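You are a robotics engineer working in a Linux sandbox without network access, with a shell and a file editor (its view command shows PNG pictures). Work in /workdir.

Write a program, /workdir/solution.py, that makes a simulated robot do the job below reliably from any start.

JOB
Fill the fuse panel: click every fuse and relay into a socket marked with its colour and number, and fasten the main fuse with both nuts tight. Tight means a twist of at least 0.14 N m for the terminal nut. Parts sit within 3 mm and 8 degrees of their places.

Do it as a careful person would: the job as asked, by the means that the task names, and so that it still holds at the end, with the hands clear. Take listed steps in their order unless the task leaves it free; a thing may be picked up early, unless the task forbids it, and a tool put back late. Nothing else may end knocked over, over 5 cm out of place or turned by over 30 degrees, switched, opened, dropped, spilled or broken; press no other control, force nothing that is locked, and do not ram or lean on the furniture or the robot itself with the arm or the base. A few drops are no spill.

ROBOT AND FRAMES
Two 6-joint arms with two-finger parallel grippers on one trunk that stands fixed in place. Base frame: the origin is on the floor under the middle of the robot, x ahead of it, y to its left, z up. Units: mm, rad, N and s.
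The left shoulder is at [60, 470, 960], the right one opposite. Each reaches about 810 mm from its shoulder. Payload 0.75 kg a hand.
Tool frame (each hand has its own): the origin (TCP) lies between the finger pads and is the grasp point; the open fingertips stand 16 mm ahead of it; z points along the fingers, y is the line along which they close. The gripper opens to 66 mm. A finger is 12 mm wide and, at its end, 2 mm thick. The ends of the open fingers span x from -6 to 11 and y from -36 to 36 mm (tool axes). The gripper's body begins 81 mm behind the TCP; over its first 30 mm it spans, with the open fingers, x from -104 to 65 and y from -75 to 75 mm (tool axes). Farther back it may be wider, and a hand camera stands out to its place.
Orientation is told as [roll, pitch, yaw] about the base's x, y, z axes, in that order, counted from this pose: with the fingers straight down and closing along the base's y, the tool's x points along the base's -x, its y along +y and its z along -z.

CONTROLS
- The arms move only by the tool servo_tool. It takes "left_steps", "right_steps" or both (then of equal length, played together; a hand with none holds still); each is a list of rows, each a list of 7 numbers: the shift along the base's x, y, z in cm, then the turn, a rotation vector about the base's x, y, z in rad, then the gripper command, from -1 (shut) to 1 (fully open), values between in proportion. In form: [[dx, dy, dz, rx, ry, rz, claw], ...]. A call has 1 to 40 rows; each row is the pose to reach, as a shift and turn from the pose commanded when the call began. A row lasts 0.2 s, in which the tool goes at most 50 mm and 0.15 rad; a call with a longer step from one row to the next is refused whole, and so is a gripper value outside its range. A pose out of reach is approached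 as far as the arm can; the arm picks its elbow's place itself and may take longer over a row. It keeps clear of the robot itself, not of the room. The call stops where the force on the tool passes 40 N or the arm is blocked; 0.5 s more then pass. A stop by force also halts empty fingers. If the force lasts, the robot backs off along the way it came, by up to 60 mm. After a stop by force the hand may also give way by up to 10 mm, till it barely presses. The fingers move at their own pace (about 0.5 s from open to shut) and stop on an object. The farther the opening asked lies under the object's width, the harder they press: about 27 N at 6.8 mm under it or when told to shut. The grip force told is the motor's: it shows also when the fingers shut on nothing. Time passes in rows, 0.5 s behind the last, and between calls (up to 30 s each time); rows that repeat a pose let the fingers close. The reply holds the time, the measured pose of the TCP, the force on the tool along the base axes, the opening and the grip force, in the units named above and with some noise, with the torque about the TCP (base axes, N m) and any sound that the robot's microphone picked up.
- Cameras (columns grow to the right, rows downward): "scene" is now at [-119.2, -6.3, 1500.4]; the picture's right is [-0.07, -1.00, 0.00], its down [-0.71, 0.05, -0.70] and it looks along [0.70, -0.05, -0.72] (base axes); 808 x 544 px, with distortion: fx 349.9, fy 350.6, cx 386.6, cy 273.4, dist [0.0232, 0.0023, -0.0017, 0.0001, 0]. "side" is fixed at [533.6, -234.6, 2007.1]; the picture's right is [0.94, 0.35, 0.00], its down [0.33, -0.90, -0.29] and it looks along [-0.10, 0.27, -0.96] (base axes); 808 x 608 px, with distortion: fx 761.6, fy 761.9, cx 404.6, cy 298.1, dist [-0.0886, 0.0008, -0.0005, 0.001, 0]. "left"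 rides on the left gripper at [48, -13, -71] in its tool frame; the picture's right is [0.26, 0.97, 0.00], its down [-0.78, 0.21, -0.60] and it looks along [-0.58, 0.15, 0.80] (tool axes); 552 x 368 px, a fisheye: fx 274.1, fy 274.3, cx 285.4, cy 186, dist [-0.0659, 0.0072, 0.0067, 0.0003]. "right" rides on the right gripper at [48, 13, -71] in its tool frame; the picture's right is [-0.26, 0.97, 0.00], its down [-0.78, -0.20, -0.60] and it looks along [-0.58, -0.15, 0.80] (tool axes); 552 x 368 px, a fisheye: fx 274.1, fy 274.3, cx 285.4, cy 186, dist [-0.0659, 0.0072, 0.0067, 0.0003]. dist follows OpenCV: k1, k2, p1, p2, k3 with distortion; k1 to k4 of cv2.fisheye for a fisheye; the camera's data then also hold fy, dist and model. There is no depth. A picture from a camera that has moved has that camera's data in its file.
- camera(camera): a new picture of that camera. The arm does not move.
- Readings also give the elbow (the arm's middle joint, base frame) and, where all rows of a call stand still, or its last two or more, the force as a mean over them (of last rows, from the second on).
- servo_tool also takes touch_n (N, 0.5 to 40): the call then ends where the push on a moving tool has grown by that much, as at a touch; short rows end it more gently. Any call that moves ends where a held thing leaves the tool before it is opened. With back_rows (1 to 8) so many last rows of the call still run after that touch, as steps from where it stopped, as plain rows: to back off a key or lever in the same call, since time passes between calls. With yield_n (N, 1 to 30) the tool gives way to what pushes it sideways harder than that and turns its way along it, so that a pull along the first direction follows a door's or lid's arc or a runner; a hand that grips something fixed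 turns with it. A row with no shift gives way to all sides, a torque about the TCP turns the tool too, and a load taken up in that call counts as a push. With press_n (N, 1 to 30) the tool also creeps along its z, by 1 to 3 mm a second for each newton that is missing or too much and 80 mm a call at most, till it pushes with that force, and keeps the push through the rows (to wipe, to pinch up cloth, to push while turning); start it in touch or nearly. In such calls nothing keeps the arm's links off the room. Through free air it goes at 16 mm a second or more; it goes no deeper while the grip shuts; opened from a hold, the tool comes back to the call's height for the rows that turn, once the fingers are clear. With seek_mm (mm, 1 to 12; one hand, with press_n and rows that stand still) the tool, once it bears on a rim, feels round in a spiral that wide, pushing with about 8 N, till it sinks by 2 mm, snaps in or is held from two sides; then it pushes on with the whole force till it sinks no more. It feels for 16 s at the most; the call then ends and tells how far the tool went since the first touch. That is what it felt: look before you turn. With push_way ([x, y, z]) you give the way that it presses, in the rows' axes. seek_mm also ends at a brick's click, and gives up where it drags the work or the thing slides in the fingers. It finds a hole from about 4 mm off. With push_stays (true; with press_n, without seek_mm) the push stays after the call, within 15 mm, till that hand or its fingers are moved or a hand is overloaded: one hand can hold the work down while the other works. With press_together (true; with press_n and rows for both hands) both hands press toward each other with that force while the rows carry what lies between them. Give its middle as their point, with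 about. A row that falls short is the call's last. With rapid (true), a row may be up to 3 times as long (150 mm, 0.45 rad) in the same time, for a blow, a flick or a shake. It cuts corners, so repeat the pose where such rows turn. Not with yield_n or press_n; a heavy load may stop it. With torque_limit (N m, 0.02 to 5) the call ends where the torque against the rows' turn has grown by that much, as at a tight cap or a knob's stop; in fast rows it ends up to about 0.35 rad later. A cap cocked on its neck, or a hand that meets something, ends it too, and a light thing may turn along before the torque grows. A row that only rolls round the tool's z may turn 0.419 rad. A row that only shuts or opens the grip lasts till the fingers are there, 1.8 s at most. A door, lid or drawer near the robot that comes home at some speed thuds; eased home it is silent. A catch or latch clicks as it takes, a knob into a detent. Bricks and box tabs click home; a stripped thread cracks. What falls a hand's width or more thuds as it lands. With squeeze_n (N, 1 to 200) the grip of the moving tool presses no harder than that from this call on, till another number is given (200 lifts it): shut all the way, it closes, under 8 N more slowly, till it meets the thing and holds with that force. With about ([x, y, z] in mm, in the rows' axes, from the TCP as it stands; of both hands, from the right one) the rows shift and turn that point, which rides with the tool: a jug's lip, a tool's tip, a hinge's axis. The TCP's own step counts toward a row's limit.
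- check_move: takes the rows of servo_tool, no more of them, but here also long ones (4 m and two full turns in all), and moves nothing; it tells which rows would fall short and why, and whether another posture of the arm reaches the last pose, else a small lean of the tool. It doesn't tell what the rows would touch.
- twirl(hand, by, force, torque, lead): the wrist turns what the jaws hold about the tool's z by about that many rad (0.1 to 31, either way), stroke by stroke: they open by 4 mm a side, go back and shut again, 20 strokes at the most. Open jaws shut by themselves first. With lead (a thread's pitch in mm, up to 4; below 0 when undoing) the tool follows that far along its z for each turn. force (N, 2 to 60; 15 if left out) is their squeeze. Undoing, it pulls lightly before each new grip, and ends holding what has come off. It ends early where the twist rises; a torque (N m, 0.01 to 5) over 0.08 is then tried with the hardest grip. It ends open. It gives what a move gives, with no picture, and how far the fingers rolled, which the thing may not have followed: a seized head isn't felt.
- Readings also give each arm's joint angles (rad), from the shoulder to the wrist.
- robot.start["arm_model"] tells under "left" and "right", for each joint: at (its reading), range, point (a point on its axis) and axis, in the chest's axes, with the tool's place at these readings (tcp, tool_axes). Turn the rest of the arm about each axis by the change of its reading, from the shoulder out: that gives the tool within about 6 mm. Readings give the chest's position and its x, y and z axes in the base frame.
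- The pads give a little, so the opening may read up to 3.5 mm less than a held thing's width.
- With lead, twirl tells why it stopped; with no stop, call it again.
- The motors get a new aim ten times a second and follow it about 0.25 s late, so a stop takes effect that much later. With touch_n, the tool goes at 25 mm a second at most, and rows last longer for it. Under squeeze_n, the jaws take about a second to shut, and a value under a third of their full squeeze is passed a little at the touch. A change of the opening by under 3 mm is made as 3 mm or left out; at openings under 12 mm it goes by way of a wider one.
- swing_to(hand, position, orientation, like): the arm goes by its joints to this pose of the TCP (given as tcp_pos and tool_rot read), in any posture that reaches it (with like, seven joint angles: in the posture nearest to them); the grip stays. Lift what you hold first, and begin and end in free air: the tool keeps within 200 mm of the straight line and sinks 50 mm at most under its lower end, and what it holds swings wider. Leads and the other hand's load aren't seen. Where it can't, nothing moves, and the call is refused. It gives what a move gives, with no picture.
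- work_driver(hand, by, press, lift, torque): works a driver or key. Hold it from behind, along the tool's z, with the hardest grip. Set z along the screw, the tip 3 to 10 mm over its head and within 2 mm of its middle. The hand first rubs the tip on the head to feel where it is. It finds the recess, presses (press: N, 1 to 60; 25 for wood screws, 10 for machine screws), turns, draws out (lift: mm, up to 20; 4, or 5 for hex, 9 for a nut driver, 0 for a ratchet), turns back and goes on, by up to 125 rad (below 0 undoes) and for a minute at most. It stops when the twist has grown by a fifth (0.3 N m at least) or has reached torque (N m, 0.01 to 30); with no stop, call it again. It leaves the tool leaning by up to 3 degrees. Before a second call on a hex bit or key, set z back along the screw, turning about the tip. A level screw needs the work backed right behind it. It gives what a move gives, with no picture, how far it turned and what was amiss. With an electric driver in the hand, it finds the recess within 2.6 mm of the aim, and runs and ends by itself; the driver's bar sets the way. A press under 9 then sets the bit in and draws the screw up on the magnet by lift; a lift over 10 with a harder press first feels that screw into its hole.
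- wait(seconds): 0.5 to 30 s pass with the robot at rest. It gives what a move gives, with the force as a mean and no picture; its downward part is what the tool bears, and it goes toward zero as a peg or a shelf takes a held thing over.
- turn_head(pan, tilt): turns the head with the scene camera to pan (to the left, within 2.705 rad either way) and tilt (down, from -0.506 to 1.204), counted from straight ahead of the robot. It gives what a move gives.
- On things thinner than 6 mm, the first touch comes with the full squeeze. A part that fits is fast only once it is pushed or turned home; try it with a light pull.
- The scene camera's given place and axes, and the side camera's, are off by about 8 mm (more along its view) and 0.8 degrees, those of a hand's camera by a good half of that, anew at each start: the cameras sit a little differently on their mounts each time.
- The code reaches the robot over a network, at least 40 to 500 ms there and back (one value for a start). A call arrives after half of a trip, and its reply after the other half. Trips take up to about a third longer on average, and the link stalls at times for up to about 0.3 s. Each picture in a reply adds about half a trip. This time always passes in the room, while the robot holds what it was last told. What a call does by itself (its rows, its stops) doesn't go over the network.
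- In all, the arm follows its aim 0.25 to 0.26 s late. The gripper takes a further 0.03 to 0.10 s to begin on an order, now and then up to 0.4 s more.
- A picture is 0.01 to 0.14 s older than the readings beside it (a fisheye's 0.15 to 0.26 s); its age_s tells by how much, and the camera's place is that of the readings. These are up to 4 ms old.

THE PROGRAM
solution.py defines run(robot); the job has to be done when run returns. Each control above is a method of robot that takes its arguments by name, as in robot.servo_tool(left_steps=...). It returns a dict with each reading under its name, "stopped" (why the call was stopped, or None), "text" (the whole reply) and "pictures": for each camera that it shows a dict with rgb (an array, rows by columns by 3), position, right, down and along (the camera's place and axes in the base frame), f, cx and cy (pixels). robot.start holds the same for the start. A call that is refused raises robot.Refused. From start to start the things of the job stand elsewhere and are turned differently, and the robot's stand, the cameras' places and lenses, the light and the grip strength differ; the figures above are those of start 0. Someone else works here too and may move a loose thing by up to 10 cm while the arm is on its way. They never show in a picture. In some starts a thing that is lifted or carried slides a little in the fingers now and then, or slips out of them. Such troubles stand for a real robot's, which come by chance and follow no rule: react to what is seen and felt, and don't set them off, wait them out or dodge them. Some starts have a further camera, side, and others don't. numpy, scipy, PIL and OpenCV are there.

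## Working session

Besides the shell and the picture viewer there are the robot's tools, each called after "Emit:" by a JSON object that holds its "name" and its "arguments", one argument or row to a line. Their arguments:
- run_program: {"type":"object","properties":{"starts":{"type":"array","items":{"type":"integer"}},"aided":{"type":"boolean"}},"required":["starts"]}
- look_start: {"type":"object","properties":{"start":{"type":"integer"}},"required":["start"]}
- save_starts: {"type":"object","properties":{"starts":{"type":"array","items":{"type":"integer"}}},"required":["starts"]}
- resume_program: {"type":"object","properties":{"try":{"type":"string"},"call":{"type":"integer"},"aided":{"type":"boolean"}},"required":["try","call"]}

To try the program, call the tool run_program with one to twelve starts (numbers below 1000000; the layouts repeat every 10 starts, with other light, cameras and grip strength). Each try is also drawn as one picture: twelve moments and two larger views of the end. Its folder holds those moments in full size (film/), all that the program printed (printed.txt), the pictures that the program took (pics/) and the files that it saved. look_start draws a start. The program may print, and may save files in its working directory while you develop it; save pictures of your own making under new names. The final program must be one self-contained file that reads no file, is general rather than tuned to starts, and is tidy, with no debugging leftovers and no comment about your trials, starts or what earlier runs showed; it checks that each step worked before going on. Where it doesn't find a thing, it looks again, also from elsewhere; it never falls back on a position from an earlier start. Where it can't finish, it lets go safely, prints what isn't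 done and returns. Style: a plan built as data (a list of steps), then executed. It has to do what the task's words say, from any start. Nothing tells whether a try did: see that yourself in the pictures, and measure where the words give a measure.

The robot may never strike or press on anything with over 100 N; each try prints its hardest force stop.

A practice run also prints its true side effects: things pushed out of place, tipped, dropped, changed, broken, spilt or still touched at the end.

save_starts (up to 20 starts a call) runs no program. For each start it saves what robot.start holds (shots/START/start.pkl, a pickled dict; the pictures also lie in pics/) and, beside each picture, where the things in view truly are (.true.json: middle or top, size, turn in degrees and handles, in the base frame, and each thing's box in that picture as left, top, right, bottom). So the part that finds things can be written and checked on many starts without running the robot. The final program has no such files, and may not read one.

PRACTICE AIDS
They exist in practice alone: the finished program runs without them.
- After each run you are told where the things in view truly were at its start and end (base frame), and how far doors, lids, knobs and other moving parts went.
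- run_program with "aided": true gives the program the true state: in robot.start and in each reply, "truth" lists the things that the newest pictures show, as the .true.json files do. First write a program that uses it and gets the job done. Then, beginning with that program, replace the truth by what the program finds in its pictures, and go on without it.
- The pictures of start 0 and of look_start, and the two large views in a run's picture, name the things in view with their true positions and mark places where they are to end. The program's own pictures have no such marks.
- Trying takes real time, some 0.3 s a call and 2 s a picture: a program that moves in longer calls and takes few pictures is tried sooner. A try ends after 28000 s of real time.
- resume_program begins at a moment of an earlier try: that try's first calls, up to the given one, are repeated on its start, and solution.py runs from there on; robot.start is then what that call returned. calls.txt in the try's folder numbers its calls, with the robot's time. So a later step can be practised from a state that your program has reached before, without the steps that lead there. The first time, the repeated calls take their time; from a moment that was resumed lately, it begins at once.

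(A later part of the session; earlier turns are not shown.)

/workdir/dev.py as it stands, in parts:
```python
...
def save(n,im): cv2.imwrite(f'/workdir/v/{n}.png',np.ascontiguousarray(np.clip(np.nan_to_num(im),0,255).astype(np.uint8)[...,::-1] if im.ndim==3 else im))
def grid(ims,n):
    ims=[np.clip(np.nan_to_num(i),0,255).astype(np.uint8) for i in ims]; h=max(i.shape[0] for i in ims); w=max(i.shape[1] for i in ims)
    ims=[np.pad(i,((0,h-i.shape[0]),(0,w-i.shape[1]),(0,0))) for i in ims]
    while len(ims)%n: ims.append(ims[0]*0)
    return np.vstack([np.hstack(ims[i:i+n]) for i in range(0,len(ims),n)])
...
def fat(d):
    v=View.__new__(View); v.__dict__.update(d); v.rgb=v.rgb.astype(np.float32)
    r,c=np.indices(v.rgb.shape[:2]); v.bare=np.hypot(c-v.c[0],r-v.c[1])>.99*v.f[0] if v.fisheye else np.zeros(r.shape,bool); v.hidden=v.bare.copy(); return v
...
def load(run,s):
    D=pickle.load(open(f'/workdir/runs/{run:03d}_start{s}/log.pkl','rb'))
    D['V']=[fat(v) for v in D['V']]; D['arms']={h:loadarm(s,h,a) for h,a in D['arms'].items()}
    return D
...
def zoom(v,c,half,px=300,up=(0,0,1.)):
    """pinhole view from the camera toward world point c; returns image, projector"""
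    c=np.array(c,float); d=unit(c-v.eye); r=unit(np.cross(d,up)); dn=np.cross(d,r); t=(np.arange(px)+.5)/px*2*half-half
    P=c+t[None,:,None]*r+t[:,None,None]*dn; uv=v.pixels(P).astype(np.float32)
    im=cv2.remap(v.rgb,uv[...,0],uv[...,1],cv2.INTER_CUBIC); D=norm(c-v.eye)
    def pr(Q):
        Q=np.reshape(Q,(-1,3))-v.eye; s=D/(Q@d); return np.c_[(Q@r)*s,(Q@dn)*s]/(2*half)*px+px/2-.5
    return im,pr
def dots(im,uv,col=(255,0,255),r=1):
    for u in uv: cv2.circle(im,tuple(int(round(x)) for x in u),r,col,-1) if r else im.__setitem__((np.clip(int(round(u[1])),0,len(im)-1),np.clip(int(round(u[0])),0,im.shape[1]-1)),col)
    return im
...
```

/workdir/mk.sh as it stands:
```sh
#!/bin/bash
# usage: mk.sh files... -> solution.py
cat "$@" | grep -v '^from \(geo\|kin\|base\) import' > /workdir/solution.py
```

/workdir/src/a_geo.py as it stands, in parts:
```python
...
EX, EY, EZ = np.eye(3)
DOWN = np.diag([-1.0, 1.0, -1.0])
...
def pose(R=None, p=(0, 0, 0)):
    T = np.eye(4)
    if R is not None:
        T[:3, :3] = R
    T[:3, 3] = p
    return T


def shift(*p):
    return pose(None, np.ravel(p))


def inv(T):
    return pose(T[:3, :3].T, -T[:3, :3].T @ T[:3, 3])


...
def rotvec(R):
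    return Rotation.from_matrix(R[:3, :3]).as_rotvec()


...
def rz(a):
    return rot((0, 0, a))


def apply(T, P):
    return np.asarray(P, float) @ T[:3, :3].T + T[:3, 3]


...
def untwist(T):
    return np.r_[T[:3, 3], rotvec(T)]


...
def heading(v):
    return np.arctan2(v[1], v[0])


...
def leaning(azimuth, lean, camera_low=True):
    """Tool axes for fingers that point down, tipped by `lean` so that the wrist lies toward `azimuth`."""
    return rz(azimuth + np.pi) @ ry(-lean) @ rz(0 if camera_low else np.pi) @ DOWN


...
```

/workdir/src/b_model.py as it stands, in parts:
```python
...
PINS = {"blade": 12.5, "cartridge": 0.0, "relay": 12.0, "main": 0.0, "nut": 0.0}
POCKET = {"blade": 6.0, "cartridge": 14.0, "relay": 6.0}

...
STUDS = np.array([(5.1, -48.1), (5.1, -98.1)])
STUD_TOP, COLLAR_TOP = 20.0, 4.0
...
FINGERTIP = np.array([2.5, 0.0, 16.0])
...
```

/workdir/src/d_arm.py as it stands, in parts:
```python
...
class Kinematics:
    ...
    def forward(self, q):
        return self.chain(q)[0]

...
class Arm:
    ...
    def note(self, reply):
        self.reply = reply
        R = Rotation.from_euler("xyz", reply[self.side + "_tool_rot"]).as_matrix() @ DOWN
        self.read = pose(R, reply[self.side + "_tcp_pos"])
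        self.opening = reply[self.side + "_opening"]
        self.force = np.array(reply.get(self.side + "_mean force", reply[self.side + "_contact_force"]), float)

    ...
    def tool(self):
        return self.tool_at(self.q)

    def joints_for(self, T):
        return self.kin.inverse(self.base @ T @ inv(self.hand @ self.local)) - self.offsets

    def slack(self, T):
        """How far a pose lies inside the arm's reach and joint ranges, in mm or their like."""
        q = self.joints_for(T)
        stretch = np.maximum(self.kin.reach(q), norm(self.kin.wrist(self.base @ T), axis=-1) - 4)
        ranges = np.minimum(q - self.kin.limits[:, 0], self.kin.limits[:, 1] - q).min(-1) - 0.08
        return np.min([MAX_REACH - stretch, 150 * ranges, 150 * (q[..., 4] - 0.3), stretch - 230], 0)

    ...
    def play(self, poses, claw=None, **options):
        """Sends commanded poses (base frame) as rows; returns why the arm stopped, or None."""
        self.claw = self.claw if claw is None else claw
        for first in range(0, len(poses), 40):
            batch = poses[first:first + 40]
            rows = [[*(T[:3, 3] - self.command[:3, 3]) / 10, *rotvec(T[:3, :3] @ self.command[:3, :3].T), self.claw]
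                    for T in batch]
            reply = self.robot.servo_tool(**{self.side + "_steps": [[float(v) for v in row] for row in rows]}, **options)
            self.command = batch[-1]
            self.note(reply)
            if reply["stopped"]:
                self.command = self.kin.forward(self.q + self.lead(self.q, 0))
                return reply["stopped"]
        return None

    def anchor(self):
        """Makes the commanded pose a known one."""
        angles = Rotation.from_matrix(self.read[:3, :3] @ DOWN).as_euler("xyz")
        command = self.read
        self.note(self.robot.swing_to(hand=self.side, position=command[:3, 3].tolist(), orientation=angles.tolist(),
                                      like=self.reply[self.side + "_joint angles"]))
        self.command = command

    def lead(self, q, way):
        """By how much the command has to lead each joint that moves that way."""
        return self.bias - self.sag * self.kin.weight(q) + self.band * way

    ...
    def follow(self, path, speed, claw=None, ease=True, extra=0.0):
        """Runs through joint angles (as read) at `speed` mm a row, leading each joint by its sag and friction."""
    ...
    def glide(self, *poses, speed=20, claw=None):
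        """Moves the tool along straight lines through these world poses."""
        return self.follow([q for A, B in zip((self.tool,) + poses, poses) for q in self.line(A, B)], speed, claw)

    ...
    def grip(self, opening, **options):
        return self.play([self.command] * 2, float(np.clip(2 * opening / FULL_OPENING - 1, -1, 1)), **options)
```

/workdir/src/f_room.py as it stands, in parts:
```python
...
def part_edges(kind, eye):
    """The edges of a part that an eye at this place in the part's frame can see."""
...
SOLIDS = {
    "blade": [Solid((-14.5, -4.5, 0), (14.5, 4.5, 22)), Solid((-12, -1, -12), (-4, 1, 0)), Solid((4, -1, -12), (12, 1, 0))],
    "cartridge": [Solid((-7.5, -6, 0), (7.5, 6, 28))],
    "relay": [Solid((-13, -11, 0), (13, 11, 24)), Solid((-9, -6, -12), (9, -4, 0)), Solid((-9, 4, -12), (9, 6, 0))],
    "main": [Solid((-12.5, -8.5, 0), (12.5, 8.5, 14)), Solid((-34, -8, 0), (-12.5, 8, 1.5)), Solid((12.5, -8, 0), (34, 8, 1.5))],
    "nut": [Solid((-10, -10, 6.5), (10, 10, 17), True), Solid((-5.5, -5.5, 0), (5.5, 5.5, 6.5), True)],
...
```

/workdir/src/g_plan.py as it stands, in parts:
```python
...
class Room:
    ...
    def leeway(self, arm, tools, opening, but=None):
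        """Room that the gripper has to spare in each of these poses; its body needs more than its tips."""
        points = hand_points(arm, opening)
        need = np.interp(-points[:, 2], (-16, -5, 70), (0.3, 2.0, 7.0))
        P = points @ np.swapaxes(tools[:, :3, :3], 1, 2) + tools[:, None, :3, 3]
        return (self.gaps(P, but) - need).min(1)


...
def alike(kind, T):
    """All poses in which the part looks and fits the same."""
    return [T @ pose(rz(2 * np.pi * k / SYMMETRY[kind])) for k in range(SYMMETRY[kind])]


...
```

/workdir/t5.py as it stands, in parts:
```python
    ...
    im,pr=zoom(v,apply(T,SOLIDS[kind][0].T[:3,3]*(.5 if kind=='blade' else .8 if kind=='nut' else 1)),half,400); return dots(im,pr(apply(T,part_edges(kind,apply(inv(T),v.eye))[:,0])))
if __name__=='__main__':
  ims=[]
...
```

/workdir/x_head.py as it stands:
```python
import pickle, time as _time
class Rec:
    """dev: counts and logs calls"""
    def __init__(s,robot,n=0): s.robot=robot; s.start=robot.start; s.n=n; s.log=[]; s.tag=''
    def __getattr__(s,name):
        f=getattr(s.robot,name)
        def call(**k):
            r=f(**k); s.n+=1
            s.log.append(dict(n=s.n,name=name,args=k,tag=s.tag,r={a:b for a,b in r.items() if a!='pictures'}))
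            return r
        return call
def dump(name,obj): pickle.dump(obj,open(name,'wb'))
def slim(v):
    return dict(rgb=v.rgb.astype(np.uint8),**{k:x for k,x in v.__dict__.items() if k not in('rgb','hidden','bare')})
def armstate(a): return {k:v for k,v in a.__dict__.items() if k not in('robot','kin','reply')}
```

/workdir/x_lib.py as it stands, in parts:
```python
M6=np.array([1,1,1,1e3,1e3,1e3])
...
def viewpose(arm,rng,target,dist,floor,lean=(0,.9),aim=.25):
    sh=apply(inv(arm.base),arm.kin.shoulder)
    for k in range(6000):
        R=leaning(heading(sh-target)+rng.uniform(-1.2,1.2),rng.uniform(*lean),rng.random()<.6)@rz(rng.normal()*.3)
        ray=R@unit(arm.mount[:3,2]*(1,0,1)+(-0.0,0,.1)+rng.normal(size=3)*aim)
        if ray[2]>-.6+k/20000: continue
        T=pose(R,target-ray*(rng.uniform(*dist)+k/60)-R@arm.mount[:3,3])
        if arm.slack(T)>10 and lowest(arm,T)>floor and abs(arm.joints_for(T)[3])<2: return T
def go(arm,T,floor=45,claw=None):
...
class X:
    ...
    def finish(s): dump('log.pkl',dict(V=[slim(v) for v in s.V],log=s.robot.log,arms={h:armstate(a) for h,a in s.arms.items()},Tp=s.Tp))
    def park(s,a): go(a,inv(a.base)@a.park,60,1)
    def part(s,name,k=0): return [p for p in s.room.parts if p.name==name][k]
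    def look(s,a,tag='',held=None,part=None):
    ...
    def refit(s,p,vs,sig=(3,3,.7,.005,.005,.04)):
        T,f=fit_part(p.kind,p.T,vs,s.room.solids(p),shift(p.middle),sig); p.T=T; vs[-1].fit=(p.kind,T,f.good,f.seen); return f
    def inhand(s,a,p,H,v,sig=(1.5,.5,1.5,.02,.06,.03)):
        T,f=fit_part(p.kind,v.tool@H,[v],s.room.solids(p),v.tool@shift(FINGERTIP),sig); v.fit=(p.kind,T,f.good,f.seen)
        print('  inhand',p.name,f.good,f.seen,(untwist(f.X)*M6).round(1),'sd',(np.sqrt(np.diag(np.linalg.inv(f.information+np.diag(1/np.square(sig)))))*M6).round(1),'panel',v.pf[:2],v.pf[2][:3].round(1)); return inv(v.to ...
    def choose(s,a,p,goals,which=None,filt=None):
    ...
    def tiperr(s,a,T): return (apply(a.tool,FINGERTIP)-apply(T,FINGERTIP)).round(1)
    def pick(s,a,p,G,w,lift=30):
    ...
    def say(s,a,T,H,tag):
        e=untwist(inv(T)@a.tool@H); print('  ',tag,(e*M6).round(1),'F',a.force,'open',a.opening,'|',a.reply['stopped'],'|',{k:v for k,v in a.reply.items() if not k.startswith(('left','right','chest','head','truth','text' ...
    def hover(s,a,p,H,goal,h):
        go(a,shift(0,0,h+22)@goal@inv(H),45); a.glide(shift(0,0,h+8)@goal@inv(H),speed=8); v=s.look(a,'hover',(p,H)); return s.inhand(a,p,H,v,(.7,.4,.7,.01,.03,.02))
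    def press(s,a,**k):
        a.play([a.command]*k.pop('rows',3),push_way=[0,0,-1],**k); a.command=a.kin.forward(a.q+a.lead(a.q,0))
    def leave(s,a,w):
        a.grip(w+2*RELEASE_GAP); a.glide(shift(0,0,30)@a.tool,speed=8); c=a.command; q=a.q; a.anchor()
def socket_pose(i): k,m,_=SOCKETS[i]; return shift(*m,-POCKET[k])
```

```bash
cd /workdir && for s in 4 8; do head -n 24 runs/008_start$s/printed.txt | cut -c1-330 | sed 's/; the commanded pose is now the measured one//; s/the left tool went since the first touch/went/; s/stopped in row 3 (left hand): //'; done; cat > sh.py <<'E'
from dev import *
def showv(v,half=30,px=300):
    k,T=(v.fit[0],v.fit[1]) if hasattr(v,'fit') else (None,None)
    c=apply(T,SOLIDS[k][0].T[:3,3]*.6) if k else apply(v.tool,FINGERTIP)
    im,pr=zoom(v,c,half,px,up=-v.tool[:3,2]); im=np.ascontiguousarray(im)
    if k: dots(im,pr(apply(T,part_edges(k,apply(inv(T),v.eye))[:,0])),r=0 if px<=300 else 1)
    cv2.putText(im,v.tag,(3,14),0,.5,(255,255,0),1); return im
if __name__=='__main__':
    D=pickle.load(open(f'/workdir/runs/{int(sys.argv[1]):03d}_start{sys.argv[2]}/log.pkl','rb')); V=[fat(v) for v in D['V']]
    sel=eval(sys.argv[3]) if len(sys.argv)>3 else V
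    save('a',grid([showv(v,*(eval(sys.argv[4]) if len(sys.argv)>4 else ())) for v in sel],int(sys.argv[5]) if len(sys.argv)>5 else 6))
E
python sh.py 8 4 V "(30,260)"
```

```text
checkpoint c0 call 24
blue relay cost 0.7 w 22 lean 27 az 172 camlow False
  pick 43 44 [9.4 1.3 1.1] [ 0.3 -0.1  0.6] err [0.6 0.9 0.4] [ 0.4  3.6 -5. ] open 20.9 32.7
  inhand blue relay 27 27 [ 2.3 -0.1  0.  -5.1 42.2 -4.3] sd [ 0.5  0.2  0.5 15.  33.2  9.5] panel (102, 130) [ 0.   0.1 -0.2]
  inhand blue relay 27 27 [-0.2  0.2  0.3  5.5 -8.8 -0.4] sd [ 0.3  0.2  0.4  9.  22.1  7.4] panel (181, 204) [-0.  -0.1  0.1]
   down [-0.2  0.1 13.7  2.3  1.   4.7] F [-1.9  0.3  4.7] open 20.9 | None | {'t': 81.8}
   seek [  2.6   1.6   3.1  -3.4 -34.1  11.5] F [ 0.65 -0.67  9.73] open 20.9 | it sank and bears again, or is held from two sides | {'t': 90.2, 'went': [0.6, 2.2, -10.8], 'heard': 'snap'}
   seek [  3.3   1.4   3.2 -47.4 -54.8 -25.8] F [-5.31 -1.71  9.62] open 20.9 | None | {'t': 108.0, 'went': [0.1, 1.4, -0.2]}
t: 108.0 left_tcp_pos: [531.0, 117.1, 844.2] left_tool_rot: [-0.014, 0.45, 3.072] left_contact_force: [3.2, -14.3, 8.1] left_mean force: [-5.31, -1.71
  inhand blue relay 26 26 [ -0.1   0.1  -0.5  15.1  -6.2 -16.4] sd [ 0.5  0.3  0.5 15.5 35.2  9. ] panel (111, 128) [0.2 0.2 0.1]
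   seen [  1.4  -0.2   3.2 -38.8 -45.   -5. ] F [-5.31 -1.71  9.62] open 20.9 | None | {'t': 108.0, 'went': [0.1, 1.4, -0.2]}
  after 34 37 [  0.6   0.2   3.9 -23.  -75.5  -7.1]
pink cartridge cost 2.0 w 12 lean 39 az 172 camlow False
  pick 40 45 [8.6 1.8 0.5] [0.2 0.2 0.2] err [ 0.4 -0.   0.8] [ 1.2  0.3 -0.3] open 10.8 33.3
  inhand pink cartridge 23 23 [  1.    0.2   0.7  16.  -29.5  25.5] sd [ 0.4  0.1  0.8 15.   5.1 11.8] panel (56, 65) [ 0.2 -0.3 -0.2]
  inhand pink cartridge 21 23 [ 0.2  0.  -0.5  0.1 28.3 -5.1] sd [ 0.3  0.1  0.5  9.2  5.6 10.7] panel (224, 257) [ 0.1 -0.4 -0.2]
   down [-0.   0.7 14.4  2.3 -2.2  0.7] F [-6.   5.3  2. ] open 10.8 | None | {'t': 129.7}
   seek [  2.    1.7   3.1 -17.  -38.6  -1.4] F [-3.17  1.16 10.02] open 10.8 | it sank and bears again, or is held from two sides | {'t': 140.6, 'went': [-1.1, 3.1, -11.9], 'heard': 'snap'}
   seek [  3.5   1.3   2.9 -53.2 -55.7 -83.2] F [-4.89 -2.3  10.02] open 10.8 | None | {'t': 158.2, 'went': [0.9, 1.9, -0.2]}
  inhand pink cartridge 14 15 [  0.6   0.   -0.8  -8.   20.2 -29.6] sd [ 0.5  0.2  1.1 17.1 49.1 18.2] panel (221, 262) [ 0.3 -0.1  0.4]
   seen [  2.3  -0.8   3.7 -78.5 -71.  -66.8] F [-4.89 -2.3  10.02] open 10.8 | None | {'t': 158.2, 'went': [0.9, 1.9, -0.2]}
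  after 0 0 [  2.3  -0.8   3.7 -78.5 -71.  -66.8]
no grasp green blade
no grasp yellow blade
checkpoint c0 call 24
blue relay cost 0.7 w 26 lean 27 az 90 camlow False
  pick 61 76 [-0.3  0.6  0.6] [0.1 0.  0.3] err [-0.3  1.1 -1. ] [ 1.1  0.9 -1.2] open 25.0 29.8
  inhand blue relay 37 39 [ -0.5   0.   -0.7  12.7 -25.8   7.5] sd [ 0.3  0.1  0.5  9.7 13.8  7.4] panel (106, 120) [ 0.1  0.  -0.2]
  inhand blue relay 39 40 [ 0.2 -0.1  0.1  2.7 36.4  1.3] sd [0.3 0.1 0.4 5.9 7.5 6.3] panel (305, 333) [-0.5 -0.   0.4]
   down [-1.3  1.6 12.7  0.5  3.3  4. ] F [-12.3   8.5   1.8] open 25.0 | None | {'t': 72.4}
   seek [  1.5   0.9   3.1 -39.5 -21.5  -5.5] F [ 0.69 -1.18  9.89] open 25.0 | it sank and bears again, or is held from two sides | {'t': 91.0, 'went': [-0.5, 0.6, -6.0], 'heard': 'snap'}
   seek [  1.4   0.7   3.2 -93.5 -40.1 -24.2] F [-0.45 -1.82  9.94] open 25.0 | None | {'t': 108.7, 'went': [-0.3, 0.9, -0.4]}
t: 108.7 left_tcp_pos: [537.6, 119.6, 849.9] left_tool_rot: [-0.019, 0.557, 1.557] left_contact_force: [-9.6, -2.0, 12.8] left_mean force: [-0.45, -1.
  inhand blue relay 35 38 [  0.3   0.2  -0.5 -11.3 -58.9 -16.2] sd [ 0.4  0.2  0.6 12.6 32.   7.7] panel (276, 300) [-0.1 -0.1 -0. ]
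   seen [ -0.    0.7   3.1 -36.7 -24.4 -13.8] F [-0.45 -1.82  9.94] open 25.0 | None | {'t': 108.7, 'went': [-0.3, 0.9, -0.4]}
  after 70 75 [  0.2   0.6   3.  -22.5 -11.3 -15.7]
pink cartridge cost 1.7 w 15 lean 36 az 90 camlow False
  pick 38 45 [-2.   1.7  0. ] [ 1.3 -0.6  0.1] err [ 2.1  1.2 -0.2] [ 1.6  1.7 -1.8] open 14.0 29.5
  inhand pink cartridge 27 28 [  0.9   0.5  -0.5 -12.9  56.7  11. ] sd [ 0.6  0.2  0.9 14.2  4.3 13. ] panel (23, 23) [ 0.3  0.2 -0.2]
  inhand pink cartridge 25 28 [ 0.  -0.  -0.1 -2.2  1.5  5.7] sd [ 0.3  0.1  0.5  9.1  4.2 12.6] panel (348, 353) [ 0.1 -0.2 -0.3]
   down [ 0.6  0.9 13.7  0.6 -3.9 -2.8] F [-0.4  0.5  3. ] open 14.0 | None | {'t': 128.5}
   seek [  0.9  -1.2   3.  -23.   -2.8  -3.4] F [-1.44  2.14 10.83] open 14.0 | it sank and bears again, or is held from two sides | {'t': 132.2, 'went': [0.1, 0.5, -8.1], 'heard': 'snap'}
   seek [  1.5  -1.4   2.8 -21.5 -23.8  21.3] F [-2.72  1.63 10.34] open 14.0 | None | {'t': 149.9, 'went': [-0.6, -0.2, -0.2]}
  inhand pink cartridge 19 20 [  0.1  -0.2  -0.6  -4.  -18.5 -23.7] sd [ 0.6  0.2  0.9 17.  32.1 14.7] panel (334, 346) [ 0.1 -0.2  0.1]
   seen [ 0.1 -1.5  3.  -4.2 -6.7 39.1] F [-2.72  1.63 10.34] open 14.0 | None | {'t': 149.9, 'went': [-0.6, -0.2, -0.2]}
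  after 18 18 [ -0.5  -0.6   7.    7.5 -40.9  26.3]
no grasp green blade
yellow blade cost 4.5 w 29 lean 39 az -131 camlow True
```

View /workdir/v/a.png

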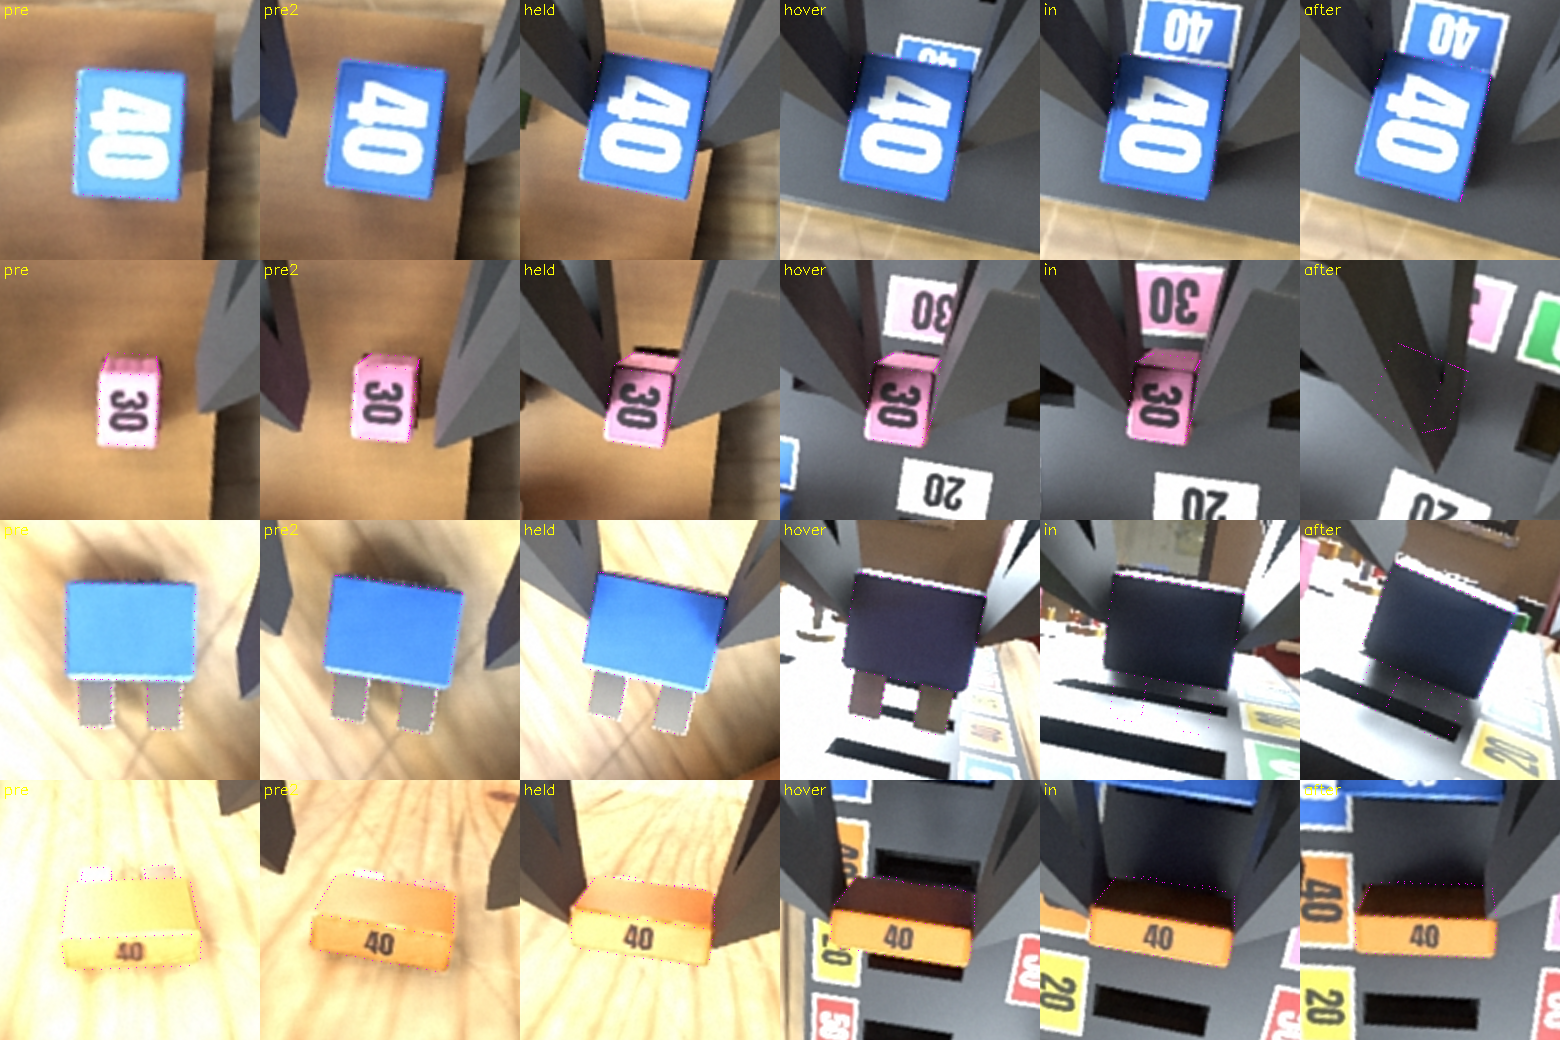

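```bash
cd /workdir
sed -i 's/POCKET = {"blade": 6.0, "cartridge": 14.0, "relay": 6.0}/POCKET = {"blade": 7.0, "cartridge": 11.0, "relay": 3.0}/' src/b_model.py
python - <<'E'
s=open('/workdir/src/d_arm.py').read()
s=s.replace('''            if reply["stopped"]:
                self.command = self.kin.forward(self.q + self.lead(self.q, 0))
''','''            if reply["stopped"]:
                self.command = self.read
''')
open('/workdir/src/d_arm.py','w').write(s)
s=open('/workdir/x_lib.py').read()
s=s.replace("""a.play([a.command]*k.pop('rows',3),push_way=[0,0,-1],**k); a.command=a.kin.forward(a.q+a.lead(a.q,0))""","""a.play([a.command]*k.pop('rows',3),push_way=[0,0,-1],**k); a.command=a.read""")
s=s.replace("""a.reply['stopped'],'|',{k:v for k,v in a.reply.items() if not k.startswith(('left','right','chest','head','truth','text','pictures','stopped'))})""","""(a.reply['stopped'] or '')[16:70],'|',[v for k,v in a.reply.items() if not k.startswith(('left','right','chest','head ','truth','text','pictures','stopped'))])""")
s=s.replace("""a.glide(shift(0,0,30)@a.tool,speed=8); c=a.command; q=a.q; a.anchor()""","""U=shift(0,0,30)@a.tool; a.glide(U,speed=8); print('  leave',s.tiperr(a,U)); a.anchor()""")
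open('/workdir/x_lib.py','w').write(s)
E
cat > e9.py <<'E'
def run(robot):
    x=X(robot); a=x.arms['left']; x.save('c0')
    try:
        p=x.part('main main'); G,w,goal=x.choose(a,p,alike('main',pose(rz(np.pi/2),(*STUDS.mean(0),COLLAR_TOP))))
        H=x.pick(a,p,G,w); top=STUD_TOP-COLLAR_TOP
        for attempt in range(4):
            H=x.hover(a,p,H,goal,top)
            a.glide(shift(0,0,top-2)@goal@inv(H),speed=4); x.say(a,goal,H,'down')
            x.press(a,press_n=8,seek_mm=2.5); x.say(a,goal,H,'seek')
            v=x.look(a,'in',(p,H)); H=x.inhand(a,p,H,v); x.say(a,goal,H,'seen')
            if (a.tool@H)[2,3]<8: break
            a.glide(shift(0,0,25)@a.tool,speed=6); a.anchor()
        p.T=a.tool@H; x.leave(a,w); v=x.look(a,'after'); f=x.refit(p,[v],(1,1,2,.02,.02,.03)); print('  after',f.good,f.seen,(untwist(inv(goal)@p.T)*M6).round(1))
        x.park(a); x.save('c1'); a=x.arms['right']
        p=x.part('brass nut'); S=shift(*STUDS[1],STUD_TOP)
        sh=apply(inv(a.base),a.kin.shoulder); az=heading(sh-S[:3,3])
        go(a,viewpose(a,x.rng,p.middle,(110,150),35,aim=.1)); x.refit(p,[x.look(a,'nut')],(8,8,.7,.003,.003,.001))
        G=pose(leaning(0,.7,False)); G[:3,3]=np.array([0,0,11.5])-G[:3,:3]@(FINGERTIP-2*EZ); p.T=pose(rz(heading(sh-p.middle)+.5),p.T[:3,3]); print(a.slack(p.T@G),x.room.leeway(a,(p.T@G)[None],30,p))
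        H=x.pick(a,p,G,20); goal=S@pose(rz(az+.6)); print([a.slack(S@pose(rz(az+d))@G).round() for d in(-1,-.6,-.3,0,.3,.6,1)])
        H=x.hover(a,p,H,goal,2); x.H=H; x.goal=goal; x.az=az; x.save('c2')
        a.glide(shift(0,0,-2)@goal@inv(H),speed=4); x.say(a,goal,H,'down')
        x.press(a,press_n=5,seek_mm=2.5); x.say(a,goal,H,'seek')
        v=x.look(a,'in',(p,H)); H=x.inhand(a,p,H,v); x.say(a,goal,H,'seen'); x.H=H; x.save('c3')
    finally: x.finish()
E
./mk.sh src/*.py x_head.py x_lib.py e9.py
```

```text
(no output)
```

Emit:
{"name": "run_program", "arguments": {
  "starts": [0,8],
  "aided": true
}}

```text
start 0: the program ran to its end; ended at 223 s after 83 calls; force stops 0; side effects: panel nut0 is still touched; picture: runs/009_start0/film.png
truly, at the start (base frame, mm): main fuse middle [488.0, 298.0, 826.0], turned 145.0 degrees; green blade fuse middle [676.0, 359.0, 804.0], turned 88.0 degrees; yellow blade fuse middle [423.0, 370.0, 804.0], turned -26.0 degrees; blue blade fuse middle [625.0, 398.0, 804.0], turned 40.0 degrees; orange blade fuse middle [415.0, 210.0, 804.0], turned -42.0 degrees; yellow blade fuse middle [636.0, 201.0, 804.0], turned -175.0 degrees; red blade fuse middle [680.0, 122.0, 804.0], turned -163.0 degrees; green blade fuse middle [556.0, 459.0, 804.0], turned 11.0 degrees; orange blade fuse middle [553.0, 384.0, 804.0], turned 107.0 degrees; pink cartridge fuse middle [514.0, -87.0, 819.0], turned -97.0 degrees; yellow cartridge fuse middle [556.0, -189.0, 819.0], turned -97.0 degrees; green cartridge fuse middle [455.0, -129.0, 819.0], turned -97.0 degrees; pink cartridge fuse middle [503.0, -183.0, 819.0], turned -97.0 degrees; red cartridge fuse middle [567.0, -94.0, 819.0], turned -97.0 degrees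; black relay middle [449.0, -176.0, 825.0], turned -97.0 degrees; white relay middle [562.0, -141.0, 825.0], turned -97.0 degrees
truly, at the end (base frame, mm): main fuse middle [535.0, 8.0, 840.0], turned 90.0 degrees; green blade fuse middle [676.0, 359.0, 804.0], turned 88.0 degrees; yellow blade fuse middle [423.0, 370.0, 804.0], turned -26.0 degrees; blue blade fuse middle [625.0, 398.0, 804.0], turned 40.0 degrees; orange blade fuse middle [415.0, 210.0, 804.0], turned -42.0 degrees; yellow blade fuse middle [636.0, 201.0, 804.0], turned -175.0 degrees; red blade fuse middle [680.0, 122.0, 804.0], turned -163.0 degrees; green blade fuse middle [556.0, 459.0, 804.0], turned 11.0 degrees; orange blade fuse middle [553.0, 384.0, 804.0], turned 107.0 degrees; pink cartridge fuse middle [513.0, -87.0, 819.0], turned -97.0 degrees; yellow cartridge fuse middle [556.0, -189.0, 819.0], turned -96.0 degrees; green cartridge fuse middle [454.0, -129.0, 819.0], turned -96.0 degrees; pink cartridge fuse middle [502.0, -183.0, 819.0], turned -96.0 degrees; red cartridge fuse middle [567.0, -93.0, 819.0], turned -97.0 degrees; black relay middle [449.0, -176.0, 825.0], turned -97.0 degrees; white relay middle [561.0, -141.0, 825.0], turned -97.0 degrees
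checkpoint c0 call 47
main main cost 3.1 w 17 lean 51 az 145 camlow True
  pick 107 151 [6.7 6.7 0.1] [-1.4  0.6  0.9] err [-2.1 -0.3 -2.3] [-2.6 -0.6 -3. ] open 15.9 26.5
  inhand main main 57 85 [ -0.7  -0.1   2.4 -16.6   6.7  37.8] sd [0.2 0.1 0.4 6.4 3.3 6.2] panel (273, 604) [ 1.1  2.3 -3.9]
  inhand main main 54 85 [ -0.1   0.1  -0.2 -14.8  -5.2  -1.5] sd [0.2 0.1 0.4 5.7 3.6 6.4] panel (172, 186) [-0.1 -0.1 -0. ]
   down [ 0.6 -0.6 14.7 -7.3 -2.8 -2.9] F [-13.7   7.    2. ] open 15.9 |  | [142.6]
   seek [ -0.2  -1.5  -0.8  -9.7  41.4 -52.6] F [-3.98 -0.47  9.51] open 16.2 |  | [161.4, [0.3, 1.5, -1.2]]
  inhand main main 38 55 [ -1.    0.7   1.2  -1.5  15.5 -49.9] sd [0.2 0.1 0.4 7.5 3.6 6.8] panel (196, 251) [0.1 0.2 0. ]
   seen [ -3.3  -0.8  -0.   29.8  20.3 -21.8] F [-3.98 -0.47  9.51] open 16.2 |  | [161.4, [0.3, 1.5, -1.2]]
  leave [16.3 23.8 -6.9]
  after 29 44 [-1.8 -0.6  1.1 31.9 43.  -1.9]
checkpoint c1 call 66
41.96331576066239 [1.15828664]
  pick 52 64 [ 0.   0.2 -0.3] [ 0.  -0.1  0.2] err [0.3 0.4 1.5] [ 1.9 -0.8  1.8] open 18.6 26.2
  inhand brass nut 33 41 [ -0.3   0.   -1.8  -0.7 -17.4   2. ] sd [ 0.2  0.1  0.4 17.9 15.2 23.2] panel (406, 427) [ 0.3  0.1 -0.1]
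[np.float64(-5.0), np.float64(41.0), np.float64(41.0), np.float64(-22.0), np.float64(41.0), np.float64(42.0), np.float64(-3.0)]
  inhand brass nut 37 42 [-0.2 -0.1  0.5 -1.1 17.6 -2.7] sd [ 0.2  0.1  0.3  9.4 10.9 17.5] panel (379, 409) [-0.1 -0.  -0. ]
checkpoint c2 call 80
   down [ 0.3 -0.6  1.   9.5  1.  10.9] F [-12.2  -7.5   2.7] open 18.6 |  | [204.4]
   seek [ -4.5   1.9   0.7  29.2  29.1 -11.3] F [0.1  0.46 7.41] open 18.6 |  | [221.9, [1.4, 3.1, -0.5]]
  inhand brass nut 34 42 [ -0.8  -0.3   2.6 -10.8  35.7  -8.5] sd [ 0.2  0.2  0.4 18.1 16.1 27.7] panel (387, 409) [0.1 0.2 0.2]
   seen [ -7.9  -0.8  -2.   44.   65.7 -11.7] F [0.1  0.46 7.41] open 18.6 |  | [221.9, [1.4, 3.1, -0.5]]
checkpoint c3 call 83

start 8: the program ran to its end; ended at 195 s after 81 calls; force stops 0; side effects: panel nut0 is still touched; picture: runs/009_start8/film.png
truly, at the start (base frame, mm): main fuse middle [430.0, 329.0, 826.0], turned 101.0 degrees; green blade fuse middle [431.0, 458.0, 804.0], turned -13.0 degrees; yellow blade fuse middle [369.0, 473.0, 804.0], turned -131.0 degrees; blue blade fuse middle [548.0, 471.0, 804.0], turned -64.0 degrees; orange blade fuse middle [615.0, 216.0, 804.0], turned -20.0 degrees; yellow blade fuse middle [489.0, 475.0, 804.0], turned -138.0 degrees; red blade fuse middle [610.0, 371.0, 804.0], turned 171.0 degrees; green blade fuse middle [595.0, 263.0, 804.0], turned -128.0 degrees; orange blade fuse middle [358.0, 192.0, 804.0], turned 83.0 degrees; pink cartridge fuse middle [488.0, -29.0, 819.0], turned -90.0 degrees; yellow cartridge fuse middle [541.0, -126.0, 819.0], turned -90.0 degrees; green cartridge fuse middle [434.0, -77.0, 819.0], turned -90.0 degrees; pink cartridge fuse middle [487.0, -125.0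, 819.0], turned -90.0 degrees; red cartridge fuse middle [542.0, -30.0, 819.0], turned -90.0 degrees; black relay middle [433.0, -125.0, 825.0], turned -90.0 degrees; white relay middle [542.0, -78.0, 825.0], turned -90.0 degrees
truly, at the end (base frame, mm): main fuse middle [484.0, 57.0, 840.0], turned -90.0 degrees; green blade fuse middle [431.0, 458.0, 804.0], turned -13.0 degrees; yellow blade fuse middle [369.0, 473.0, 804.0], turned -131.0 degrees; blue blade fuse middle [548.0, 471.0, 804.0], turned -64.0 degrees; orange blade fuse middle [615.0, 216.0, 804.0], turned -20.0 degrees; yellow blade fuse middle [489.0, 475.0, 804.0], turned -138.0 degrees; red blade fuse middle [610.0, 371.0, 804.0], turned 171.0 degrees; green blade fuse middle [595.0, 263.0, 804.0], turned -128.0 degrees; orange blade fuse middle [358.0, 192.0, 804.0], turned 83.0 degrees; pink cartridge fuse middle [488.0, -29.0, 819.0], turned -90.0 degrees; yellow cartridge fuse middle [541.0, -126.0, 819.0], turned -90.0 degrees; green cartridge fuse middle [434.0, -77.0, 819.0], turned -90.0 degrees; pink cartridge fuse middle [487.0, -125.0, 819.0], turned -90.0 degrees; red cartridge fuse middle [542.0, -30.0, 819.0], turned -90.0 degrees; black relay middle [433.0, -125.0, 825.0], turned -90.0 degrees; white relay middle [542.0, -78.0, 825.0], turned -96.0 degrees
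checkpoint c0 call 45
main main cost 0.4 w 17 lean 18 az -79 camlow False
  pick 139 186 [-1.1 -0.7  1.1] [-0.1 -0.   0.2] err [-1.   0.6 -1.1] [-1.3  0.8 -1.4] open 16.0 29.3
  inhand main main 84 130 [  1.8  -0.3  -0.3 -25.   -7.8 -10.6] sd [0.1 0.1 0.2 7.9 4.  3.1] panel (67, 88) [ 0.1  0.  -0.3]
  inhand main main 95 131 [-0.2 -0.1 -0.6  3.7 38.8 -9.2] sd [0.1 0.1 0.2 6.9 3.4 2.8] panel (227, 240) [ 0.1  0.1 -0.3]
   down [-1.2  1.  14.   3.4 -2.   0.4] F [-9.9  9.4 -1.1] open 16.0 |  | [126.4]
   seek [  0.1   2.3   1.2 -10.   -5.1   6.3] F [-4.06  5.72  9.47] open 16.0 |  (left hand): it sank and bears again, or is held from | [137.9, [0.3, 0.2, -1.8]]
  inhand main main 76 117 [ 0.3  0.1 -0.7  9.4 37.7  0.5] sd [ 0.1  0.1  0.2 10.1  3.8  3.7] panel (210, 223) [ 0.1 -0.2 -0.2]
   seen [  0.8   0.8   2.1   1.7 -45.6   7.8] F [-4.06  5.72  9.47] open 16.0 |  (left hand): it sank and bears again, or is held from | [137.9, [0.3, 0.2, -1.8]]
  leave [ 4.6 -3.3 10.9]
  after 111 178 [  0.5   0.8   1.1   3.8 -44.6   5.8]
checkpoint c1 call 64
25.993070124346104 [-2.39860099]
  pick 55 63 [ 0.6 -0.5 -0.4] [-0.3  0.6 -1.3] err [ 1.1 -0.2  4.9] [1.4 0.8 4.7] open 18.7 30.4
  inhand brass nut 39 43 [  2.4  -0.2  -2.7  -3.   11.5 -10. ] sd [ 0.2  0.1  0.4 17.2 12.5 24.2] panel (347, 523) [0.2 0.1 0.1]
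[np.float64(-7.0), np.float64(38.0), np.float64(43.0), np.float64(-32.0), np.float64(43.0), np.float64(39.0), np.float64(-6.0)]
  inhand brass nut 34 42 [ -0.3   0.1   0.5  -3.  -18.2 -12.2] sd [ 0.2  0.1  0.4  9.6 12.8 17.7] panel (290, 367) [ 0.5  0.1 -0.1]
checkpoint c2 call 78
   down [-1.7 -0.1  0.3  8.1  4.7  5.9] F [1.7 1.7 5.7] open 18.7 |  | [178.2]
   seek [ 0.7  1.8 -8.1 16.6 40.9 17.1] F [1.14 1.47 7.06] open 18.3 |  (right hand): it sank and bears again, or is held fro | [194.6, [1.4, -3.2, -8.6]]
  inhand brass nut 35 43 [  0.7   0.   -0.    5.8 -45.2  -2.2] sd [ 0.2  0.1  0.4 17.7 12.2 21.6] panel (296, 358) [ 0.3 -0.3 -0.2]
   seen [ 0.1  0.5 -8.  15.3 -2.8 23.5] F [1.14 1.47 7.06] open 18.3 |  (right hand): it sank and bears again, or is held fro | [194.6, [1.4, -3.2, -8.6]]
checkpoint c3 call 81
```

```bash
cd /workdir && python - <<'E'
s=open('/workdir/src/d_arm.py').read()
a=s.index('    def anchor(self)'); b=s.index('    def lead(')
s=s[:a]+'''    def anchor(self):
        """Makes the commanded pose a known one that holds the arm where it is."""
        command = self.kin.forward(self.q + self.lead(self.q, 0))
        angles = Rotation.from_matrix(command[:3, :3] @ DOWN).as_euler("xyz")
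        self.note(self.robot.swing_to(hand=self.side, position=command[:3, 3].tolist(), orientation=angles.tolist(),
                                      like=self.reply[self.side + "_joint angles"]))
        self.command = command

'''+s[b:]
open('/workdir/src/d_arm.py','w').write(s)
E
cat > e10.py <<'E'
def run(robot):
    x=X.load(robot,'/workdir/runs/009_start8/c3.pkl'); a=x.arms['right']; p=x.part('brass nut'); H=x.H; az=x.az; robot=x.robot
    try:
        t0=a.read; a.note(robot.wait(seconds=.5)); print('wait',(a.read-t0)[:3,3].round(1),a.force); t0=a.read; tt=a.reply['t']
        a.anchor(); print('anchor',(a.read-t0)[:3,3].round(1),a.force,a.reply['t']-tt,a.reply['stopped'])
        p.T=a.tool@H; x.leave(a,20)
        G=pose(leaning(0,.68,True)); G[:3,3]=np.array([0,0,11.5])-G[:3,:3]@(FINGERTIP-2*EZ)
        z=p.T[2,3]; d=.75
        at=lambda phi,z: shift(*STUDS[1],z)@pose(rz(az+phi))@G
        print([a.slack(at(f,z)).round() for f in(-d,0,d)])
        go(a,shift(0,0,15)@at(d,z),35,-.05); a.glide(at(d,z),speed=5)
        for k in range(26):
            if k%2==0:
                v=x.look(a,'turn'); p.T=shift(*STUDS[1],z); f=x.refit(p,[v],(.7,.7,1.5,.02,.02,.001)); z=p.T[2,3]
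            e0=x.tiperr(a,at(d,z)); a.grip(0); o=a.opening
            a.follow([a.joints_for(at(f,z-.5)) for f in np.linspace(d,-d,12)],26); e1=x.tiperr(a,at(-d,z)); rot1=rotvec(a.tool[:3,:3]@at(-d,z)[:3,:3].T)
            print(k,round(z,1),e0,e1,o,a.opening,(rot1*1e3).round(),a.force.round(),a.reply['right_moment'],a.reply.get('heard',''))
            a.grip(31); a.follow([a.joints_for(at(f,z)) for f in np.linspace(-d,d,12)],26)
        x.z=z; x.save('c4')
    finally: x.finish()
E
./mk.sh src/*.py x_head.py x_lib.py e10.py; tail -3 runs/009_start8/calls.txt | cut -c1-200; python - <<'E'
import pickle
D=pickle.load(open('/workdir/runs/009_start8/log.pkl','rb'))
print(D['log'][-2]['r']['text'][-700:])
E
```

```text
79 178.2 s servo_tool
80 194.6 s servo_tool
81 194.8 s camera
 20.2, 862.8]
right_tool_rot: [-0.075, 0.756, -1.747]
right_contact_force: [-2.4, -1.6, 2.0]
right_mean force: [1.14, 1.47, 7.06]
right_moment: [0.04, -0.16, -0.12]
right_opening: 18.3
right_grip_force: 30.0
right_joint angles: [0.707, 0.845, 0.0, 1.089, 0.77, 0.785, 1.979]
right_elbow: [260.9, -299.0, 1115.1]
right joints allow a turn about the tool's z of: [1.047, -5.061]
the right tool went since the first touch: [1.4, -3.2, -8.6]
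chest position: [-0.1, 0.0, 959.9]
chest axes: [[1.0, 0.0, 0.0001], [0.0, 1.0, 0.0], [-0.0001, 0.0, 1.0]]
head pan, tilt: [0.173, 0.641]
stopped in row 3 (right hand): it sank and bears again, or is held from two sides; the commanded pose is now the measured one
```

Emit:
{"name": "resume_program", "arguments": {
  "try": "009_start8",
  "call": 81,
  "aided": true
}}

```text
start 8: the program ran to its end; ended at 458 s after 124 calls; force stops 0; side effects: none; picture: runs/010_start8/film.png
truly, at the start (base frame, mm): main fuse middle [430.0, 329.0, 826.0], turned 101.0 degrees; green blade fuse middle [431.0, 458.0, 804.0], turned -13.0 degrees; yellow blade fuse middle [369.0, 473.0, 804.0], turned -131.0 degrees; blue blade fuse middle [548.0, 471.0, 804.0], turned -64.0 degrees; orange blade fuse middle [615.0, 216.0, 804.0], turned -20.0 degrees; yellow blade fuse middle [489.0, 475.0, 804.0], turned -138.0 degrees; red blade fuse middle [610.0, 371.0, 804.0], turned 171.0 degrees; green blade fuse middle [595.0, 263.0, 804.0], turned -128.0 degrees; orange blade fuse middle [358.0, 192.0, 804.0], turned 83.0 degrees; pink cartridge fuse middle [488.0, -29.0, 819.0], turned -90.0 degrees; yellow cartridge fuse middle [541.0, -126.0, 819.0], turned -90.0 degrees; green cartridge fuse middle [434.0, -77.0, 819.0], turned -90.0 degrees; pink cartridge fuse middle [487.0, -125.0, 819.0], turned -90.0 degrees; red cartridge fuse middle [542.0, -30.0, 819.0], turned -90.0 degrees; black relay middle [433.0, -125.0, 825.0], turned -90.0 degrees; white relay middle [542.0, -78.0, 825.0], turned -90.0 degrees
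truly, at the end (base frame, mm): main fuse middle [482.0, 58.0, 840.0], turned -91.0 degrees; green blade fuse middle [431.0, 458.0, 804.0], turned -13.0 degrees; yellow blade fuse middle [369.0, 473.0, 804.0], turned -131.0 degrees; blue blade fuse middle [548.0, 471.0, 804.0], turned -64.0 degrees; orange blade fuse middle [615.0, 216.0, 804.0], turned -20.0 degrees; yellow blade fuse middle [489.0, 475.0, 804.0], turned -138.0 degrees; red blade fuse middle [610.0, 371.0, 804.0], turned 171.0 degrees; green blade fuse middle [595.0, 263.0, 804.0], turned -128.0 degrees; orange blade fuse middle [358.0, 192.0, 804.0], turned 83.0 degrees; pink cartridge fuse middle [488.0, -29.0, 819.0], turned -90.0 degrees; yellow cartridge fuse middle [541.0, -126.0, 819.0], turned -90.0 degrees; green cartridge fuse middle [434.0, -77.0, 819.0], turned -90.0 degrees; pink cartridge fuse middle [487.0, -125.0, 819.0], turned -90.0 degrees; red cartridge fuse middle [542.0, -30.0, 819.0], turned -90.0 degrees; black relay middle [433.0, -125.0, 825.0], turned -90.0 degrees; white relay middle [542.0, -78.0, 825.0], turned -96.0 degrees
 -4.] [ -8. -14.   1.] [0.09, -0.09, 0.14] 
2 12.2 [0.7 1.8 2.5] [ 1.3 -0.5  1.4] 18.3 18.3 [ 7. -3. -3.] [ -8. -14.   2.] [0.12, 0.01, 0.09] 
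3 12.2 [0.7 0.  1.4] [ 1.3 -0.9  1.3] 18.7 18.7 [ 8. -2. -1.] [ -7. -14.   1.] [0.07, 0.11, 0.14] 
4 11.7 [-0.4  2.3  3.4] [ 1.7 -0.2  2.6] 18.7 18.7 [ 6. -2.  1.] [ -7. -14.   0.] [0.05, -0.12, 0.15] 
5 11.7 [ 0.9 -1.   1.3] [ 1.2 -0.   1.4] 18.7 18.7 [ 7. -3. -5.] [ -9. -15.   2.] [0.11, 0.04, 0.12] 
6 11.2 [-0.3  2.2  2.8] [ 1.3 -0.   1.7] 18.7 18.7 [ 7. -2. -3.] [ -9. -15.   1.] [0.12, 0.09, 0.11] 
7 11.2 [ 0.  -0.3  1.2] [ 1.  -0.1  1.1] 18.7 18.7 [ 6. -3. -4.] [ -7. -14.   2.] [0.1, 0.1, 0.14] 
8 11.0 [-0.2  3.   2.9] [ 2.1 -0.5  2. ] 18.7 18.7 [ 7. -3. -0.] [ -7. -14.   1.] [0.08, 0.04, 0.14] 
9 11.0 [ 0.8 -0.1 -0.1] [ 1.6 -0.4  0.3] 18.7 18.3 [ 5.  5. -3.] [ -9. -16.   1.] [0.15, 0.08, 0.13] 
10 10.4 [-0.7  1.7  2.4] [ 1.  -0.3  1. ] 18.3 18.3 [ 8. -3. -1.] [ -8. -15.   2.] [0.07, 0.1, 0.12] 
11 10.4 [-0.5 -0.3  0.9] [ 0.8 -0.3  1. ] 18.3 18.3 [ 7. -3. -2.] [ -8. -15.   2.] [0.1, 0.09, 0.14] 
12 9.7 [0.3 1.5 2.9] [ 2.2 -0.4  2.1] 18.7 18.3 [ 6. -2. -3.] [ -8. -16.   1.] [0.07, -0.1, 0.16] 
13 9.7 [ 0.7 -0.6  1.2] [ 1.2 -0.5  1.4] 18.7 18.7 [ 5. -1. -4.] [ -9. -16.   2.] [0.12, 0.05, 0.13] 
14 9.4 [-0.7  2.3  1.9] [ 1.3 -0.2  0.8] 18.7 18.7 [ 5. -1. -1.] [ -7. -14.  -1.] [0.03, -0.16, 0.12] 
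15 9.4 [ 0.1 -0.6  0.6] [ 1.3 -0.3  0.8] 18.7 18.7 [ 7. -0. -5.] [ -8. -14.   1.] [0.15, 0.05, 0.09] 
16 8.7 [-0.5  2.   3.2] [ 1.3 -0.4  2.3] 18.7 18.7 [ 5. -7. -1.] [ -7. -16.   3.] [0.06, 0.12, 0.13] 
17 8.7 [0.2 0.2 0.6] [ 1.  -0.6  0.7] 18.7 18.7 [ 5.  0. -5.] [ -8. -15.   0.] [0.15, 0.08, 0.1] 
18 8.3 [0.1 2.  2.5] [ 1.3 -0.4  1.3] 18.7 18.7 [ 6. -3. -0.] [ -6. -13.   1.] [0.11, 0.07, 0.12] 
19 8.3 [ 0.5 -0.5  1.2] [ 0.7 -0.6  0.8] 18.3 18.3 [ 6. -0. -1.] [ -7. -15.   2.] [0.09, 0.09, 0.13] 
20 7.5 [-0.6  1.9  2.6] [ 1.1 -0.2  1.5] 18.3 18.3 [ 3.  0. -9.] [ -8. -16.   3.] [0.13, 0.1, 0.11] 
21 7.5 [ 0.5 -0.2  1.7] [ 0.9 -0.4  1.7] 18.7 18.3 [ 4. -1. -5.] [ -9. -16.   2.] [0.15, 0.08, 0.11] 
22 7.8 [-0.   1.5  2. ] [ 0.4 -0.4  0.6] 18.7 18.7 [ 4. -1. -0.] [ -9. -15.   2.] [0.13, -0.01, 0.11] 
23 7.8 [-0.4  0.2  1.5] [ 1.1 -0.3  1.8] 18.7 18.7 [ 2. -2. -6.] [ -8. -16.   2.] [0.14, 0.06, 0.1] 
24 7.1 [-0.8  1.9  3.1] [ 0.6 -0.7  1.9] 18.7 18.7 [ 2. -4.  6.] [ -8. -15.   2.] [-0.12, 0.08, 0.27] 
25 7.1 [-0.2 -0.3  1.1] [ 2.  -0.4  1.7] 18.7 18.3 [-1. -1.  4.] [ -9. -14.   1.] [0.01, -0.02, 0.24] 
checkpoint c4 call 205
```

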